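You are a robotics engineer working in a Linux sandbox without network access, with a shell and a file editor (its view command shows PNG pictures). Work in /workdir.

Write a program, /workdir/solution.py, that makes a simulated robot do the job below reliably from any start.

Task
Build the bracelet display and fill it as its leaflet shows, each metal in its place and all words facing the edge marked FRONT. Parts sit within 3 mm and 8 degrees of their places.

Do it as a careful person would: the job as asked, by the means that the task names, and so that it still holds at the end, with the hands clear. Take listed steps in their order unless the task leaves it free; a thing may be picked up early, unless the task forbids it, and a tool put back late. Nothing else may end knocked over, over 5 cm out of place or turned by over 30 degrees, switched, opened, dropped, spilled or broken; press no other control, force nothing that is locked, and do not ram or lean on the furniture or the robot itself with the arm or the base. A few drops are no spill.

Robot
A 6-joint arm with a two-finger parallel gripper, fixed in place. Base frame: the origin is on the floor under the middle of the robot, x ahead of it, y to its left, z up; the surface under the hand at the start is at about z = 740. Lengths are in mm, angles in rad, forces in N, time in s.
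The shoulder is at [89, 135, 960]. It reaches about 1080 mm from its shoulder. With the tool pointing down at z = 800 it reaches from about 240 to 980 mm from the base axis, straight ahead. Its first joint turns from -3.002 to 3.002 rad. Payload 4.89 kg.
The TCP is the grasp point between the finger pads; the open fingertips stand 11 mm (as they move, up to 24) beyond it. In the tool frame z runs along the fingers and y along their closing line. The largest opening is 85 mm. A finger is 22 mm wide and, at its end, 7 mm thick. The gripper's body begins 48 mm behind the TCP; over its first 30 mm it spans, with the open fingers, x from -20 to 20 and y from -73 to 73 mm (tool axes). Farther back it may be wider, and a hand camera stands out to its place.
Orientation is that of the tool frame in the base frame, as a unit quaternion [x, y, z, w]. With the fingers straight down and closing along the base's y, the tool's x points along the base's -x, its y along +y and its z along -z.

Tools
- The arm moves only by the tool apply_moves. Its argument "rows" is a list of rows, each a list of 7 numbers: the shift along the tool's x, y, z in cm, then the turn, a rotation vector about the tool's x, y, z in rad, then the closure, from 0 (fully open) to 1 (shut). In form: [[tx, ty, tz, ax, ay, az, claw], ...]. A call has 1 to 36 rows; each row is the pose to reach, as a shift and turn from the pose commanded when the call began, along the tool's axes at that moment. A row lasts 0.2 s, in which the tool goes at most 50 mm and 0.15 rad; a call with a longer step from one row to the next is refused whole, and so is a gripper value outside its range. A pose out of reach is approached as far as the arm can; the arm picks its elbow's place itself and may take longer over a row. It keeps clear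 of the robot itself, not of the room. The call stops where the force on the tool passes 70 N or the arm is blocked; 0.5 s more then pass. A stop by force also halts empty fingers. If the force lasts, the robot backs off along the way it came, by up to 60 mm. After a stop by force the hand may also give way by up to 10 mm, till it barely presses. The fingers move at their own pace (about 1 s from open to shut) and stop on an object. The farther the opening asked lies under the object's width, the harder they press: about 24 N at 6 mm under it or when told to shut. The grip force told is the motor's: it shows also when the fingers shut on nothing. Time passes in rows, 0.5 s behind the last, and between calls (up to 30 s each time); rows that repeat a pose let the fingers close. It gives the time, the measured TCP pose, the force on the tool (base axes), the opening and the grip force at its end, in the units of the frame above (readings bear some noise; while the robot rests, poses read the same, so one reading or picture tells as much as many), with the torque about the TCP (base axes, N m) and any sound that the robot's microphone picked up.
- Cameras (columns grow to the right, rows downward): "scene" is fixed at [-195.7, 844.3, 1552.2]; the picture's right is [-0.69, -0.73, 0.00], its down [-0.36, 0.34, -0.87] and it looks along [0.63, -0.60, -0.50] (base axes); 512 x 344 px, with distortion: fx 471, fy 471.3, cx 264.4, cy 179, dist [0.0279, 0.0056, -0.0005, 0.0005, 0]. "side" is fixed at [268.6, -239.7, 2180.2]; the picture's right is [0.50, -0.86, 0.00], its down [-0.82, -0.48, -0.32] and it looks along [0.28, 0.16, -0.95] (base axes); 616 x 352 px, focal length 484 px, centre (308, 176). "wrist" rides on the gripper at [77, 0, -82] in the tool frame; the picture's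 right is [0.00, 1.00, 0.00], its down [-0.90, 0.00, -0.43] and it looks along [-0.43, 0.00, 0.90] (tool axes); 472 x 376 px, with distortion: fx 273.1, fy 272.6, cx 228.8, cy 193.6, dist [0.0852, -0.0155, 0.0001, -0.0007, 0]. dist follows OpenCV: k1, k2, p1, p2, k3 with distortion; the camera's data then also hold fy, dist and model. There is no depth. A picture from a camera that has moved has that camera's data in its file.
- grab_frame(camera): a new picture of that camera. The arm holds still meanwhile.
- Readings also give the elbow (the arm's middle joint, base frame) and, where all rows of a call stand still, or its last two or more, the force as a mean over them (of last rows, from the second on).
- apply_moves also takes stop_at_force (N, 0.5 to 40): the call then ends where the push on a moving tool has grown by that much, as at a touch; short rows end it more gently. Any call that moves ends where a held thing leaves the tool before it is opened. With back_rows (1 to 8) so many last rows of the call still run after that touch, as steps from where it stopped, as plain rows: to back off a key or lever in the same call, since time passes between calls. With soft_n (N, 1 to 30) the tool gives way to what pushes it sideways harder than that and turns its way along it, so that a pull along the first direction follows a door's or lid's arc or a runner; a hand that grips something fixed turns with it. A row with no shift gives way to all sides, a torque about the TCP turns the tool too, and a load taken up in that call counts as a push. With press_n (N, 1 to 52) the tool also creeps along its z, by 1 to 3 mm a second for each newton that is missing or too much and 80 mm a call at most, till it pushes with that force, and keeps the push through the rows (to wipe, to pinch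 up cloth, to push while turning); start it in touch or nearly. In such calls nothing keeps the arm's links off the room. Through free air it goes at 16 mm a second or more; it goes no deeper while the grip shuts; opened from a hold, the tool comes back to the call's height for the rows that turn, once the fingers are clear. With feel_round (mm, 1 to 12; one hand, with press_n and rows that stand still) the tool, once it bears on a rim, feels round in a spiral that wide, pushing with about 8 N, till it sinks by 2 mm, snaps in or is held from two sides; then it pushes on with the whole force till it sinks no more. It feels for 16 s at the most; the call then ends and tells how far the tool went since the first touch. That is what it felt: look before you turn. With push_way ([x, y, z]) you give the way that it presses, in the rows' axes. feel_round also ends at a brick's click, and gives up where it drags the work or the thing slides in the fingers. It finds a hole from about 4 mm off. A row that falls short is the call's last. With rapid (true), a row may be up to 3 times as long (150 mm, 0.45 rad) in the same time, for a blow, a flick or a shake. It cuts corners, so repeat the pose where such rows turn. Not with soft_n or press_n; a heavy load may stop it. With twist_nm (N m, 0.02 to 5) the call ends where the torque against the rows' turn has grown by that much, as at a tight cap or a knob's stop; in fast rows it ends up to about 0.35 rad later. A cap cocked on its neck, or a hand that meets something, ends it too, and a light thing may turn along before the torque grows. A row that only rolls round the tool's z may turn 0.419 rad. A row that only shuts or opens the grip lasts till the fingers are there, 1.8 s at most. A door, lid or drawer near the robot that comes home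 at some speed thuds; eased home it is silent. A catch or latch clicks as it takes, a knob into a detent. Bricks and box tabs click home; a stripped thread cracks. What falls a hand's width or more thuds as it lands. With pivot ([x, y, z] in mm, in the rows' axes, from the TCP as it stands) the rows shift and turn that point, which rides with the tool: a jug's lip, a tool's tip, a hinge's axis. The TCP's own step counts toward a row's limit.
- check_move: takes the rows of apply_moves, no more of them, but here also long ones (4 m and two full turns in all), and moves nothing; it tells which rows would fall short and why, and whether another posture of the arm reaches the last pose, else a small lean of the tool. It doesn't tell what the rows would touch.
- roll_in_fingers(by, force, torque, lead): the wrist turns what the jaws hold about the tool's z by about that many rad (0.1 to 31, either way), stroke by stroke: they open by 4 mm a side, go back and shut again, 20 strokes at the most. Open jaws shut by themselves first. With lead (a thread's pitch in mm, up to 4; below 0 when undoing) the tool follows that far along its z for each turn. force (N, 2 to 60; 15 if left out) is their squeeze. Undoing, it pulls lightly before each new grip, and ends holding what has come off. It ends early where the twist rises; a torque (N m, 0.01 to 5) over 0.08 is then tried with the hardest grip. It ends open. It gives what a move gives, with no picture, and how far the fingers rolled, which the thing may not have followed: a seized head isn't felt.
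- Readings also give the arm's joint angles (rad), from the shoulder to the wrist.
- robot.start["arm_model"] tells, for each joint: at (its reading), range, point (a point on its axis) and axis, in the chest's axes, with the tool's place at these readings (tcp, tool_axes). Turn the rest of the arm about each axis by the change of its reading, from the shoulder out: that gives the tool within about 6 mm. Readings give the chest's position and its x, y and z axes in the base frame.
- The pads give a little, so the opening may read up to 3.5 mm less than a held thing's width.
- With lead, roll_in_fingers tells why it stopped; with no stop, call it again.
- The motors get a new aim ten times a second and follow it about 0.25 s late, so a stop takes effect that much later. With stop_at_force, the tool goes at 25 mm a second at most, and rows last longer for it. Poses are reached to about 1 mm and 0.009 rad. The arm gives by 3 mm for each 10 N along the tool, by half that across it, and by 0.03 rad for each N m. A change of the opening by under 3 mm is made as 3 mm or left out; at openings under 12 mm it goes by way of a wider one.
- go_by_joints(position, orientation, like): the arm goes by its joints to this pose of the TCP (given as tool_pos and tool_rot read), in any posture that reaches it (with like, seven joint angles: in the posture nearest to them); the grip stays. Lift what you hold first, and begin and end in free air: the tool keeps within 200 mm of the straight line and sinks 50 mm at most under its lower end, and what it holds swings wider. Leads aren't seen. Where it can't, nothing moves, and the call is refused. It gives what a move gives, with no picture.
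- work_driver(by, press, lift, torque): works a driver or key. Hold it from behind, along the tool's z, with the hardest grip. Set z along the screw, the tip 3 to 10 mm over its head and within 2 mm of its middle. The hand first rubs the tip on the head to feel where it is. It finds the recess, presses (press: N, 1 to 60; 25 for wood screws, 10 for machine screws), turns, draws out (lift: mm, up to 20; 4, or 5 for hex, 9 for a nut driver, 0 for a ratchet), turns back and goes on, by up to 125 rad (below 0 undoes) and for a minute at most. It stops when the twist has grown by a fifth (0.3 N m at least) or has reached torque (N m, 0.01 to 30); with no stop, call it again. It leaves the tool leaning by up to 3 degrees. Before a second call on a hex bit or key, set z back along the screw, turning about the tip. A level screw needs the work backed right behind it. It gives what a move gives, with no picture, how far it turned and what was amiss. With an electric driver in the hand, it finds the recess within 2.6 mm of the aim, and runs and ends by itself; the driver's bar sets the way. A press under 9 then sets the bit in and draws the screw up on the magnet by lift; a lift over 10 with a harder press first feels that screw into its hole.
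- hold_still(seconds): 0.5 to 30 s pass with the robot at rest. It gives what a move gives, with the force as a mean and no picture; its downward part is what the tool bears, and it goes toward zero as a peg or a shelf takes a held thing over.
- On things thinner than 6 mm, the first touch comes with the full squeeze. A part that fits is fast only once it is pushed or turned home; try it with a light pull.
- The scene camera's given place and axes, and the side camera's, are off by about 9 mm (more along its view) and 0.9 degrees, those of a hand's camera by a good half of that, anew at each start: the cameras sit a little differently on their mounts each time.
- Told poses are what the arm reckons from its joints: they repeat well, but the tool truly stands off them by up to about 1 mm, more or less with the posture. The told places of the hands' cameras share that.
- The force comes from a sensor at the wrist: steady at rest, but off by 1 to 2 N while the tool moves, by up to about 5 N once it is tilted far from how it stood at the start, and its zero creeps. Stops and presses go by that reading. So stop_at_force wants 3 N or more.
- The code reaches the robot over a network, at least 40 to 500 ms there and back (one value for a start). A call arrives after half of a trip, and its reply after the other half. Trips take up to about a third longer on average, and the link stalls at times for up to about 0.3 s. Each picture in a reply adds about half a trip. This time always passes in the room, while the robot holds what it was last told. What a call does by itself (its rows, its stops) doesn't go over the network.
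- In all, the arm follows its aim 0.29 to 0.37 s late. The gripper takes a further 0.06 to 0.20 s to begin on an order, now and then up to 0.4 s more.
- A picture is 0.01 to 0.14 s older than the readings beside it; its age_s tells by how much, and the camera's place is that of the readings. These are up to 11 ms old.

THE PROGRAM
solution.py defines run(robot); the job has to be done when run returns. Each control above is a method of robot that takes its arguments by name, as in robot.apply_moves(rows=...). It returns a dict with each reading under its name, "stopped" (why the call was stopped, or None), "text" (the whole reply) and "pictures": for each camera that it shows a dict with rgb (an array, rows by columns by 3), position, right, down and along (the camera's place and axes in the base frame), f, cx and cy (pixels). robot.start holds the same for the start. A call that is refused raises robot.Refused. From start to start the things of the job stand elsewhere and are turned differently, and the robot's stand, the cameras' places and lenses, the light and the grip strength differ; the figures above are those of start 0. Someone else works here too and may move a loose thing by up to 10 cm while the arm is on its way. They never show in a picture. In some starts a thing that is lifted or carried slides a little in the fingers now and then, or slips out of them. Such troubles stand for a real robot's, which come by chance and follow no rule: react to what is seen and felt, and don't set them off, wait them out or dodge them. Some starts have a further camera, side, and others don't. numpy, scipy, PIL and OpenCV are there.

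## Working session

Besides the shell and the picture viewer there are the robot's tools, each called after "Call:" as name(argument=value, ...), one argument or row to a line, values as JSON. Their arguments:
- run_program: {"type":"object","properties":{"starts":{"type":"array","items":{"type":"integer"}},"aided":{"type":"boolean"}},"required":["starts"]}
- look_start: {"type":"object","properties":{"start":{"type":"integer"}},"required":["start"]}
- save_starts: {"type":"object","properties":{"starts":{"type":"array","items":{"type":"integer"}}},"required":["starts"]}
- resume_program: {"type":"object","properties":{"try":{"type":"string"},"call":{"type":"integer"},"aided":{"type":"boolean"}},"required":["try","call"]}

Start 0 reads:
time: 0.0
tool_pos: [616.5, 16.0, 1047.9]
tool_rot: [0.0, 1.0, 0.0, 0.0]
force: [0.0, 0.0, 0.0]
moment: [0.0, 0.0, 0.0]
grip_width: 85.1
finger_force: 0.0
joint angles: [-0.215, 0.14, 0.0, 1.665, 1.805, 1.571, -0.213]
elbow: [119.2, -6.0, 1380.8]
chest position: [-0.0, -0.0, 960.1]
chest axes: [[1.0, 0.0, 0.0], [0.0, 1.0, 0.0], [0.0, 0.0, 1.0]]
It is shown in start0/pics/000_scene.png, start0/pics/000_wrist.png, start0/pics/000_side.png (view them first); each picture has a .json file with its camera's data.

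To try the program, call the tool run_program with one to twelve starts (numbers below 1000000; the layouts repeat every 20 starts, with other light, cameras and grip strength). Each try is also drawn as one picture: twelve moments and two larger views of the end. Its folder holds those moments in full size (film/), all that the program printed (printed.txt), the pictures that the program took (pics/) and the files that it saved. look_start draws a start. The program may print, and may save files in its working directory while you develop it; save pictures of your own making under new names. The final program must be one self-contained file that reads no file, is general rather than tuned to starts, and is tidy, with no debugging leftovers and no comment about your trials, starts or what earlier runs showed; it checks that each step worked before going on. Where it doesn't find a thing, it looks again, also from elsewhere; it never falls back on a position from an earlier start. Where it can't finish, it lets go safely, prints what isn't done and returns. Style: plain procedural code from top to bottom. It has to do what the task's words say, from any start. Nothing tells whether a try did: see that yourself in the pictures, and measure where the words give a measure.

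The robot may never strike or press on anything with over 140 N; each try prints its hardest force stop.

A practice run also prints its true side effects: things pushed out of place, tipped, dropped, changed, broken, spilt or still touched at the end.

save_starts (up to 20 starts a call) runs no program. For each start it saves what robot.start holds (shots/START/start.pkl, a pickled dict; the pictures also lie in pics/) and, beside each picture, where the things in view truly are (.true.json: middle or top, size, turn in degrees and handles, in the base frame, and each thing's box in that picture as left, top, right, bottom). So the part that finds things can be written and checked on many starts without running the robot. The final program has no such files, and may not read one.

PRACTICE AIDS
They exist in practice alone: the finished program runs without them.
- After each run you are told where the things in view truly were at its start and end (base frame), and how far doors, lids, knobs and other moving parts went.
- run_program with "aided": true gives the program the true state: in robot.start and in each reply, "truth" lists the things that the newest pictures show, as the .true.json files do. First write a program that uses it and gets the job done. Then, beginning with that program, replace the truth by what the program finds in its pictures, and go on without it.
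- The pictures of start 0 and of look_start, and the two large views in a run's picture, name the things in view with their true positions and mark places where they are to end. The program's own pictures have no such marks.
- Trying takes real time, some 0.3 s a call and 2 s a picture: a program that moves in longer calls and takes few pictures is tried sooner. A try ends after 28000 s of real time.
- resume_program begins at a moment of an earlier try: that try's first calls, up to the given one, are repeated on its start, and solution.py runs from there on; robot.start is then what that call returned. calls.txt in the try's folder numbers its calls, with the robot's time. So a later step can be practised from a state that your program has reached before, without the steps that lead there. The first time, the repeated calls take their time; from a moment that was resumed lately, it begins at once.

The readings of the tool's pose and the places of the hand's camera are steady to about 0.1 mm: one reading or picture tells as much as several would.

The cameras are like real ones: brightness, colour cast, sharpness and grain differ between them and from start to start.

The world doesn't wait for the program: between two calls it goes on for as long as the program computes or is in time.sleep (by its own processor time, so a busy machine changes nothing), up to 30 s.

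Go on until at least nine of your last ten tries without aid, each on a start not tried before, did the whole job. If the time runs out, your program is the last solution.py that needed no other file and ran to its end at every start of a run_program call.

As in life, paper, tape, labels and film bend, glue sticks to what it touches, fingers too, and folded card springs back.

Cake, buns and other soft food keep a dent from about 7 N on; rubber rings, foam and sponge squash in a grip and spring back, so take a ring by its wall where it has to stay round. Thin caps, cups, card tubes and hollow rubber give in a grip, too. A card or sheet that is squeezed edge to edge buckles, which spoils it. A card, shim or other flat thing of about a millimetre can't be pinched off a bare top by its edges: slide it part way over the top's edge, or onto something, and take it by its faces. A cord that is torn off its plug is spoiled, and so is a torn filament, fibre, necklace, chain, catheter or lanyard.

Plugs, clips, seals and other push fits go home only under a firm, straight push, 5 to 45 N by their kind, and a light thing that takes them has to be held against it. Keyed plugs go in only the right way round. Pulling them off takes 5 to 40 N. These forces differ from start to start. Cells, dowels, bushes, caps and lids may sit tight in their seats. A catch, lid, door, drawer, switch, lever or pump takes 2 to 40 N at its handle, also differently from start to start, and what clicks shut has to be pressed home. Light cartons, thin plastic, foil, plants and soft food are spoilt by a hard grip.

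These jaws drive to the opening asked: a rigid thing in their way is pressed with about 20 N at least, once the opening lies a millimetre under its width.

```bash
cd /workdir; ls -laR . | head -50; cat start0/pics/*.json
```

```text
.:
total 16
drwxr-xr-x  4 agent agent 4096 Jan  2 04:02 .
drwxr-xr-x 22 root  root  4096 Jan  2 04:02 ..
drwxr-xr-x  2 agent agent 4096 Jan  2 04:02 pics
drwxr-xr-x  3 agent agent 4096 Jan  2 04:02 start0

./pics:
total 8
drwxr-xr-x 2 agent agent 4096 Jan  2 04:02 .
drwxr-xr-x 4 agent agent 4096 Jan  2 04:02 ..

./start0:
total 12
drwxr-xr-x 3 agent agent 4096 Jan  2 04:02 .
drwxr-xr-x 4 agent agent 4096 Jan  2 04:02 ..
drwxr-xr-x 2 agent agent 4096 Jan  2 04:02 pics

./start0/pics:
total 872
drwxr-xr-x 2 agent agent   4096 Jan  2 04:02 .
drwxr-xr-x 3 agent agent   4096 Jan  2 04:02 ..
-rw-r--r-- 1 agent agent    276 Jan  1  1970 000_scene.json
-rw-r--r-- 1 agent agent 265665 Jan  1  1970 000_scene.png
-rw-r--r-- 1 agent agent    197 Jan  1  1970 000_side.json
-rw-r--r-- 1 agent agent 373766 Jan  1  1970 000_side.png
-rw-r--r-- 1 agent agent    270 Jan  1  1970 000_wrist.json
-rw-r--r-- 1 agent agent 226880 Jan  1  1970 000_wrist.png
{"position": [-195.7, 844.3, 1552.2], "right": [-0.6866, -0.7271, 0.0], "down": [-0.3626, 0.3424, -0.8667], "along": [0.6302, -0.5951, -0.4988], "f": 471.0, "cx": 264.4, "cy": 179.0, "fy": 471.3, "dist": [0.0279, 0.0056, -0.0005, 0.0005, 0], "model": "radial", "age_s": 0.097}{"position": [268.6, -239.7, 2180.2], "right": [0.5049, -0.8632, 0.0], "down": [-0.8177, -0.4783, -0.3202], "along": [0.2764, 0.1617, -0.9474], "f": 483.6, "cx": 308.0, "cy": 176.0, "age_s": 0.078}{"position": [539.2, 15.6, 1128.2], "right": [0.0018, 1.0, -0.0], "down": [0.9023, -0.0016, 0.4311], "along": [0.4311, -0.0008, -0.9023], "f": 273.1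, "cx": 228.8, "cy": 193.6, "fy": 272.6, "dist": [0.0852, -0.0155, 0.0001, -0.0007, 0], "model": "radial", "age_s": 0.084}
```

View /workdir/start0/pics/000_scene.png

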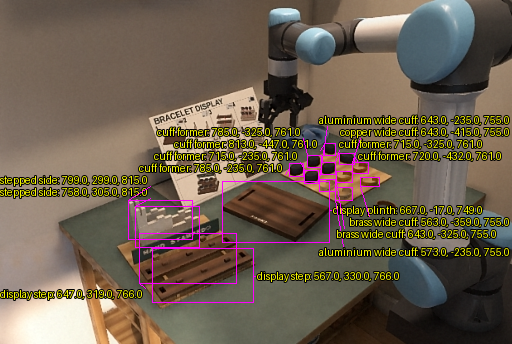

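View /workdir/start0/pics/000_wrist.png

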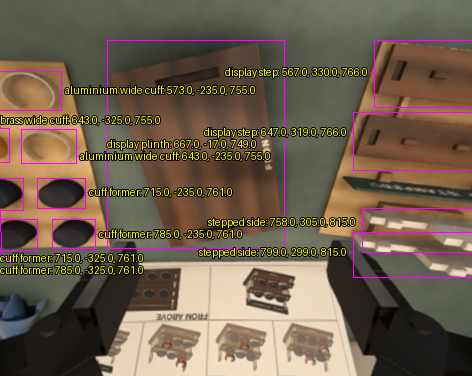

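View /workdir/start0/pics/000_side.png

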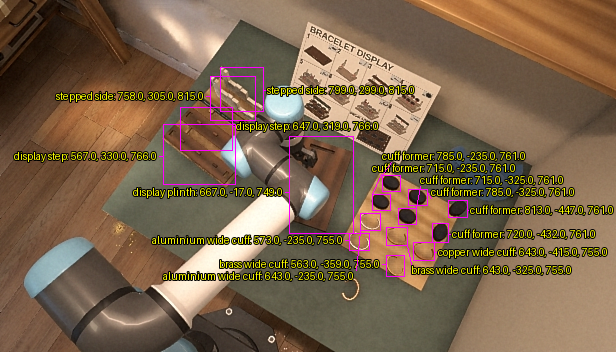

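Call:
save_starts(
  starts=[0,1,2,3,4,5,6,7,8,9,10,11,12,13,14,15,16,17,18,19],
)

```text
shots/0: start.pkl, pics/000_scene.true.json, pics/000_wrist.true.json, pics/000_side.true.json
shots/1: start.pkl, pics/000_scene.true.json, pics/000_wrist.true.json, pics/000_side.true.json
shots/2: start.pkl, pics/000_scene.true.json, pics/000_wrist.true.json, pics/000_side.true.json
shots/3: start.pkl, pics/000_scene.true.json, pics/000_wrist.true.json, pics/000_side.true.json
shots/4: start.pkl, pics/000_scene.true.json, pics/000_wrist.true.json, pics/000_side.true.json
shots/5: start.pkl, pics/000_scene.true.json, pics/000_wrist.true.json, pics/000_side.true.json
shots/6: start.pkl, pics/000_scene.true.json, pics/000_wrist.true.json, pics/000_side.true.json
shots/7: start.pkl, pics/000_scene.true.json, pics/000_wrist.true.json, pics/000_side.true.json
shots/8: start.pkl, pics/000_scene.true.json, pics/000_wrist.true.json, pics/000_side.true.json
shots/9: start.pkl, pics/000_scene.true.json, pics/000_wrist.true.json, pics/000_side.true.json
shots/10: start.pkl, pics/000_scene.true.json, pics/000_wrist.true.json, pics/000_side.true.json
shots/11: start.pkl, pics/000_scene.true.json, pics/000_wrist.true.json, pics/000_side.true.json
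shots/12: start.pkl, pics/000_scene.true.json, pics/000_wrist.true.json, pics/000_side.true.json
shots/13: start.pkl, pics/000_scene.true.json, pics/000_wrist.true.json, pics/000_side.true.json
shots/14: start.pkl, pics/000_scene.true.json, pics/000_wrist.true.json, pics/000_side.true.json
shots/15: start.pkl, pics/000_scene.true.json, pics/000_wrist.true.json, pics/000_side.true.json
shots/16: start.pkl, pics/000_scene.true.json, pics/000_wrist.true.json, pics/000_side.true.json
shots/17: start.pkl, pics/000_scene.true.json, pics/000_wrist.true.json, pics/000_side.true.json
shots/18: start.pkl, pics/000_scene.true.json, pics/000_wrist.true.json, pics/000_side.true.json
shots/19: start.pkl, pics/000_scene.true.json, pics/000_wrist.true.json, pics/000_side.true.json
```

```bash
cd /workdir; ls -R shots | head -40; nproc; free -g; python3 -c "import cv2, scipy, numpy, sys; print(cv2.__version__, scipy.__version__, numpy.__version__, sys.version)"; pip list 2>/dev/null
```

```text
shots:
0
1
10
11
12
13
14
15
16
17
18
19
2
3
4
5
6
7
8
9

shots/0:
pics
start.pkl

shots/0/pics:
000_scene.json
000_scene.png
000_scene.true.json
000_side.json
000_side.png
000_side.true.json
000_wrist.json
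000_wrist.png
000_wrist.true.json

shots/1:
pics
start.pkl
2
               total        used        free      shared  buff/cache   available
Mem:               3           0           3           0           0           3
Swap:              0           0           0
4.12.0 1.16.1 2.3.5 3.13.15 (main, Aug  5 2026, 12:25:43) [GCC 15.3.0]
```

```bash
cd /workdir; cat shots/0/pics/000_scene.true.json; echo; cat shots/0/pics/000_wrist.true.json; echo; python3 -c "
import pickle
d=pickle.load(open('shots/0/start.pkl','rb'))
for k,v in d.items():
    if k=='pictures':
        for c,p in v.items(): print(c,{a:(b if a!='rgb' else b.shape) for a,b in p.items()})
    else: print(k,v)
"
```

```text
{"time_s": 0.0, "things": [{"name": "display plinth", "centre": [667.0, -17.0, 749.0], "size": [270.0, 190.0, 18.0], "yaw": -169.0, "tilt": 0, "foot_top_z": [740.0, 758.0], "box": [222, 181, 329, 242]}, {"name": "stepped side", "centre": [758.0, 305.0, 815.0], "size": [10.0, 175.0, 129.0], "yaw": -8.0, "tilt": 0, "foot_top_z": [751.0, 880.0], "box": [135, 206, 199, 247]}, {"name": "cuff former", "centre": [715.0, -235.0, 761.0], "size": [55.0, 40.0, 26.0], "yaw": -90.0, "tilt": 0, "foot_top_z": [748.0, 774.0], "box": [304, 170, 318, 183]}, {"name": "aluminium wide cuff", "centre": [573.0, -235.0, 755.0], "size": [61.0, 43.0, 15.0], "yaw": -90.0, "tilt": 0, "foot_top_z": [748.0, 763.0], "box": [335, 187, 352, 200]}, {"name": "stepped side", "centre": [799.0, 299.0, 815.0], "size": [10.0, 175.0, 129.0], "yaw": -8.0, "tilt": 0, "foot_top_z": [751.0, 880.0], "box": [128, 200, 192, 239]}, {"name": "cuff former", "centre": [715.0, -325.0, 761.0], "size": [55.0, 40.0, 26.0], "yaw": -90.0, "tilt": 0, "foot_top_z": [748.0, 774.0], "box": [321, 162, 335, 174]}, {"name": "brass wide cuff", "centre":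 [563.0, -359.0, 755.0], "size": [61.0, 43.0, 15.0], "yaw": -123.0, "tilt": 0, "foot_top_z": [748.0, 763.0], "box": [360, 177, 379, 186]}, {"name": "cuff former", "centre": [720.0, -432.0, 761.0], "size": [55.0, 40.0, 26.0], "yaw": 9.0, "tilt": 0, "foot_top_z": [748.0, 774.0], "box": [339, 153, 354, 164]}, {"name": "cuff former", "centre": [813.0, -447.0, 761.0], "size": [55.0, 40.0, 26.0], "yaw": -25.0, "tilt": 0, "foot_top_z": [748.0, 774.0], "box": [324, 143, 335, 155]}, {"name": "display step", "centre": [647.0, 319.0, 766.0], "size": [256.0, 54.0, 17.0], "yaw": -98.0, "tilt": 0, "foot_top_z": [758.0, 775.0], "box": [139, 233, 236, 283]}, {"name": "cuff former", "centre": [785.0, -235.0, 761.0], "size": [55.0, 40.0, 26.0], "yaw": -90.0, "tilt": 0, "foot_top_z": [748.0, 774.0], "box": [289, 163, 303, 176]}, {"name": "copper wide cuff", "centre": [643.0, -415.0, 755.0], "size": [61.0, 43.0, 15.0], "yaw": -90.0, "tilt": 0, "foot_top_z": [748.0, 763.0], "box": [352, 162, 368, 173]}, {"name": "display step", "centre": [567.0, 330.0, 766.0], "size": [256.0, 54.0, 17.0], "yaw": -98.0, "tilt": 0, "foot_top_z": [758.0, 775.0], "box": [152, 248, 253, 302]}, {"name": "cuff former", "centre": [785.0, -325.0, 761.0], "size": [55.0, 40.0, 26.0], "yaw": -90.0, "tilt": 0, "foot_top_z": [748.0, 774.0], "box": [307, 155, 321, 167]}, {"name": "aluminium wide cuff", "centre": [643.0, -235.0, 755.0], "size": [61.0, 43.0, 15.0], "yaw": -90.0, "tilt": 0, "foot_top_z": [748.0, 763.0], "box": [319, 179, 335, 191]}, {"name": "brass wide cuff", "centre": [643.0, -325.0, 755.0], "size": [61.0, 43.0, 15.0], "yaw": -90.0, "tilt": 0, "foot_top_z": [748.0, 763.0], "box": [336, 171, 352, 182]}]}
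{"time_s": 0.0, "things": [{"name": "display plinth", "centre": [667.0, -17.0, 749.0], "size": [270.0, 190.0, 18.0], "yaw": -169.0, "tilt": 0, "foot_top_z": [740.0, 758.0], "box": [107, 40, 284, 248]}, {"name": "stepped side", "centre": [758.0, 305.0, 815.0], "size": [10.0, 175.0, 129.0], "yaw": -8.0, "tilt": 0, "foot_top_z": [751.0, 880.0], "box": [362, 208, 478, 252]}, {"name": "cuff former", "centre": [715.0, -235.0, 761.0], "size": [55.0, 40.0, 26.0], "yaw": -90.0, "tilt": 0, "foot_top_z": [748.0, 774.0], "box": [37, 178, 85, 208]}, {"name": "aluminium wide cuff", "centre": [573.0, -235.0, 755.0], "size": [61.0, 43.0, 15.0], "yaw": -90.0, "tilt": 0, "foot_top_z": [748.0, 763.0], "box": [-1, 71, 61, 110]}, {"name": "stepped side", "centre": [799.0, 299.0, 815.0], "size": [10.0, 175.0, 129.0], "yaw": -8.0, "tilt": 0, "foot_top_z": [751.0, 880.0], "box": [353, 232, 479, 277]}, {"name": "cuff former", "centre": [715.0, -325.0, 761.0], "size": [55.0, 40.0, 26.0], "yaw": -90.0, "tilt": 0, "foot_top_z": [748.0, 774.0], "box": [-21, 178, 23, 210]}, {"name": "brass wide cuff", "centre": [563.0, -359.0, 755.0], "size": [61.0, 43.0, 15.0], "yaw": -123.0, "tilt": 0, "foot_top_z": [748.0, 763.0]}, {"name": "cuff former", "centre": [720.0, -432.0, 761.0], "size": [55.0, 40.0, 26.0], "yaw": 9.0, "tilt": 0, "foot_top_z": [748.0, 774.0]}, {"name": "cuff former", "centre": [813.0, -447.0, 761.0], "size": [55.0, 40.0, 26.0], "yaw": -25.0, "tilt": 0, "foot_top_z": [748.0, 774.0]}, {"name": "display step", "centre": [647.0, 319.0, 766.0], "size": [256.0, 54.0, 17.0], "yaw": -98.0, "tilt": 0, "foot_top_z": [758.0, 775.0], "box": [353, 112, 479, 170]}, {"name": "cuff former", "centre": [785.0, -235.0, 761.0], "size": [55.0, 40.0, 26.0], "yaw": -90.0, "tilt": 0, "foot_top_z": [748.0, 774.0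], "box": [52, 219, 95, 248]}, {"name": "copper wide cuff", "centre": [643.0, -415.0, 755.0], "size": [61.0, 43.0, 15.0], "yaw": -90.0, "tilt": 0, "foot_top_z": [748.0, 763.0]}, {"name": "display step", "centre": [567.0, 330.0, 766.0], "size": [256.0, 54.0, 17.0], "yaw": -98.0, "tilt": 0, "foot_top_z": [758.0, 775.0], "box": [374, 40, 481, 107]}, {"name": "cuff former", "centre": [785.0, -325.0, 761.0], "size": [55.0, 40.0, 26.0], "yaw": -90.0, "tilt": 0, "foot_top_z": [748.0, 774.0], "box": [-12, 219, 37, 250]}, {"name": "aluminium wide cuff", "centre": [643.0, -235.0, 755.0], "size": [61.0, 43.0, 15.0], "yaw": -90.0, "tilt": 0, "foot_top_z": [748.0, 763.0], "box": [21, 129, 76, 163]}, {"name": "brass wide cuff", "centre": [643.0, -325.0, 755.0], "size": [61.0, 43.0, 15.0], "yaw": -90.0, "tilt": 0, "foot_top_z": [748.0, 763.0], "box": [-22, 128, 9, 162]}]}
stopped None
text time: 0.0
tool_pos: [616.5, 16.0, 1047.9]
tool_rot: [0.0, 1.0, 0.0, 0.0]
force: [0.0, 0.0, 0.0]
moment: [0.0, 0.0, 0.0]
grip_width: 85.1
finger_force: 0.0
joint angles: [-0.215, 0.14, 0.0, 1.665, 1.805, 1.571, -0.213]
elbow: [119.2, -6.0, 1380.8]
chest position: [-0.0, -0.0, 960.1]
chest axes: [[1.0, 0.0, 0.0], [0.0, 1.0, 0.0], [0.0, 0.0, 1.0]]
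time 0.0
tool_pos [616.5, 16.0, 1047.9]
tool_rot [0.0, 1.0, 0.0, 0.0]
force [0.0, 0.0, 0.0]
moment [0.0, 0.0, 0.0]
grip_width 85.1
finger_force 0.0
joint angles [-0.215, 0.14, 0.0, 1.665, 1.805, 1.571, -0.213]
elbow [119.2, -6.0, 1380.8]
chest position [-0.0, -0.0, 960.1]
chest axes [[1.0, 0.0, 0.0], [0.0, 1.0, 0.0], [0.0, 0.0, 1.0]]
scene {'position': array([-195.7,  844.3, 1552.2]), 'right': array([-0.6866, -0.7271,  0.    ]), 'down': array([-0.3626,  0.3424, -0.8667]), 'along': array([ 0.6302, -0.5951, -0.4988]), 'f': 471.0, 'cx': 264.4, 'cy': 179.0, 'fy': 471.3, 'dist': array([ 0.0279,  0.0056, -0.0005,  0.0005,  0.    ]), 'model': 'radial', 'age_s': 0.097, 'rgb': (344, 512, 3)}
wrist {'position': array([ 539.2,   15.6, 1128.2]), 'right': array([ 0.0018,  1.    , -0.    ]), 'down': array([ 0.9023, -0.0016,  0.4311]), 'along': array([ 4.311e-01, -8.000e-04, -9.023e-01]), 'f': 273.1, 'cx': 228.8, 'cy': 193.6, 'fy': 272.6, 'dist': array([ 0.0852, -0.0155,  0.0001, -0.0007,  0.    ]), 'model': 'radial', 'age_s': 0.084, 'rgb': (376, 472, 3)}
side {'position': array([ 268.6, -239.7, 2180.2]), 'right': array([ 0.5049, -0.8632,  0.    ]), 'down': array([-0.8177, -0.4783, -0.3202]), 'along': array([ 0.2764,  0.1617, -0.9474]), 'f': 483.6, 'cx': 308.0, 'cy': 176.0, 'age_s': 0.078, 'rgb': (352, 616, 3)}
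arm_model {'at': [-0.21415, 0.1391, 0.0, 1.66574, 1.80484, 1.5708, -0.2138], 'range': [[-2.96706, 2.96706], [-1.65806, 1.95477], [0.0, 0.0], [0.03491, 2.86234], [-1.15192, 4.76475], [-2.96706, 2.96706], [-3.05433, 3.05433]], 'point': [[60.0, 0.0, 0.0], [89.3, 134.9, 0.0], [89.3, 134.9, 0.0], [119.1, -5.7, 420.9], [491.7, -86.7, 330.0], [518.7, 37.4, 330.0], [616.4, 16.2, 230.0]], 'axis': [[0.0, 0.0, 1.0], [0.2125, 0.9772, 0.0], [0.0, 0.0, 0.0], [0.2125, 0.9772, 0.0], [-0.2125, -0.9772, 0.0], [-0.9772, 0.2125, 0.0], [0.0, 0.0, -1.0]], 'slides': [False, False, False, False, False, False, False], 'tcp': [616.4, 16.1, 87.9], 'tool_axes': [[-1.0, 0.0004, 0.0], [0.0004, 1.0, 0.0], [0.0, 0.0, -1.0]]}
```

Call:
look_start(
  start=1,
)

```text
time: 0.0
tool_pos: [463.1, 337.4, 1061.3]
tool_rot: [0.0, 1.0, 0.0, 0.0]
force: [0.0, 0.0, 0.0]
moment: [0.0, 0.0, 0.0]
grip_width: 85.2
finger_force: 0.0
joint angles: [0.438, 0.058, 0.0, 1.721, 1.778, 1.571, 0.438]
elbow: [79.0, 17.1, 1384.0]
chest position: [0.0, 0.2, 960.0]
chest axes: [[1.0, -0.0002, 0.0], [0.0002, 1.0, 0.0], [0.0, 0.0, 1.0]]
pictures: runs/002_start1/pics/000_scene.png, runs/002_start1/pics/000_wrist.png, runs/002_start1/pics/000_side.png
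```

```bash
cd /workdir; python3 -c "
import cv2,numpy as np
for cam in ['scene','wrist','side']:
  for g in range(2):
    ims=[]
    for s in range(g*10,g*10+10):
        im=cv2.imread(f'shots/{s}/pics/000_{cam}.png')
        if im is None: im=np.zeros((344,512,3),np.uint8)
        im=cv2.resize(im,(512,360)); cv2.putText(im,str(s),(5,25),0,0.9,(0,255,255),2); ims.append(im)
    ims+= [np.zeros_like(ims[0])]*2
    cv2.imwrite(f'pics/m_{cam}_{g}.png',np.vstack([np.hstack(ims[i*3:i*3+3]) for i in range(4)]))
import pickle
for s in range(20):
    d=pickle.load(open(f'shots/{s}/start.pkl','rb'))
    print(s,d['tool_pos'],{c:(p['rgb'].shape,p['f']) for c,p in d['pictures'].items()})
"
```

```text
0 [616.5, 16.0, 1047.9] {'scene': ((344, 512, 3), 471.0), 'wrist': ((376, 472, 3), 273.1), 'side': ((352, 616, 3), 483.6)}
1 [463.1, 337.4, 1061.3] {'scene': ((344, 512, 3), 319.4), 'wrist': ((376, 472, 3), 273.1), 'side': ((352, 616, 3), 400.6)}
2 [547.3, 42.5, 1087.5] {'scene': ((344, 512, 3), 398.3), 'wrist': ((376, 472, 3), 273.1), 'side': ((352, 616, 3), 328.4)}
3 [394.7, 356.1, 1054.1] {'scene': ((344, 512, 3), 310.6), 'wrist': ((376, 472, 3), 273.1), 'side': ((352, 616, 3), 399.8)}
4 [530.3, 179.9, 1003.7] {'scene': ((344, 512, 3), 455.8), 'wrist': ((376, 472, 3), 273.1), 'side': ((352, 616, 3), 288.7)}
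5 [518.7, 348.2, 1070.2] {'scene': ((344, 512, 3), 346.5), 'wrist': ((376, 472, 3), 273.1), 'side': ((352, 616, 3), 338.9)}
6 [321.3, -372.7, 1030.0] {'scene': ((344, 512, 3), 385.3), 'wrist': ((376, 472, 3), 273.1), 'side': ((352, 616, 3), 387.5)}
7 [532.6, 237.4, 1013.8] {'scene': ((344, 512, 3), 336.6), 'wrist': ((376, 472, 3), 273.1), 'side': ((352, 616, 3), 257.4)}
8 [537.8, 155.7, 1055.8] {'scene': ((344, 512, 3), 349.6), 'wrist': ((376, 472, 3), 273.1), 'side': ((352, 616, 3), 333.9)}
9 [541.6, 143.1, 999.4] {'scene': ((344, 512, 3), 345.0), 'wrist': ((376, 472, 3), 273.1), 'side': ((352, 616, 3), 483.6)}
10 [159.3, 413.8, 1049.3] {'scene': ((344, 512, 3), 429.2), 'wrist': ((376, 472, 3), 273.1), 'side': ((352, 616, 3), 483.6)}
11 [534.9, 166.3, 1035.8] {'scene': ((344, 512, 3), 461.0), 'wrist': ((376, 472, 3), 273.1), 'side': ((352, 616, 3), 483.6)}
12 [542.5, 139.1, 1046.8] {'scene': ((344, 512, 3), 471.0), 'wrist': ((376, 472, 3), 273.1), 'side': ((352, 616, 3), 310.4)}
13 [572.0, 234.1, 1050.5] {'scene': ((344, 512, 3), 471.0), 'wrist': ((376, 472, 3), 273.1), 'side': ((352, 616, 3), 267.3)}
14 [616.9, 22.3, 1073.0] {'scene': ((344, 512, 3), 326.6), 'wrist': ((376, 472, 3), 273.1), 'side': ((352, 616, 3), 483.6)}
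15 [459.4, 374.9, 1021.3] {'scene': ((344, 512, 3), 465.3), 'wrist': ((376, 472, 3), 273.1), 'side': ((352, 616, 3), 463.9)}
16 [192.6, 412.1, 1063.4] {'scene': ((344, 512, 3), 318.9), 'wrist': ((376, 472, 3), 273.1), 'side': ((352, 616, 3), 483.6)}
17 [448.4, -107.5, 1034.5] {'scene': ((344, 512, 3), 371.4), 'wrist': ((376, 472, 3), 273.1), 'side': ((352, 616, 3), 436.6)}
18 [38.9, -509.5, 1015.3] {'scene': ((344, 512, 3), 471.0), 'wrist': ((376, 472, 3), 273.1), 'side': ((352, 616, 3), 470.3)}
19 [446.8, 285.0, 1044.8] {'scene': ((344, 512, 3), 383.0), 'wrist': ((376, 472, 3), 273.1), 'side': ((352, 616, 3), 424.5)}
```

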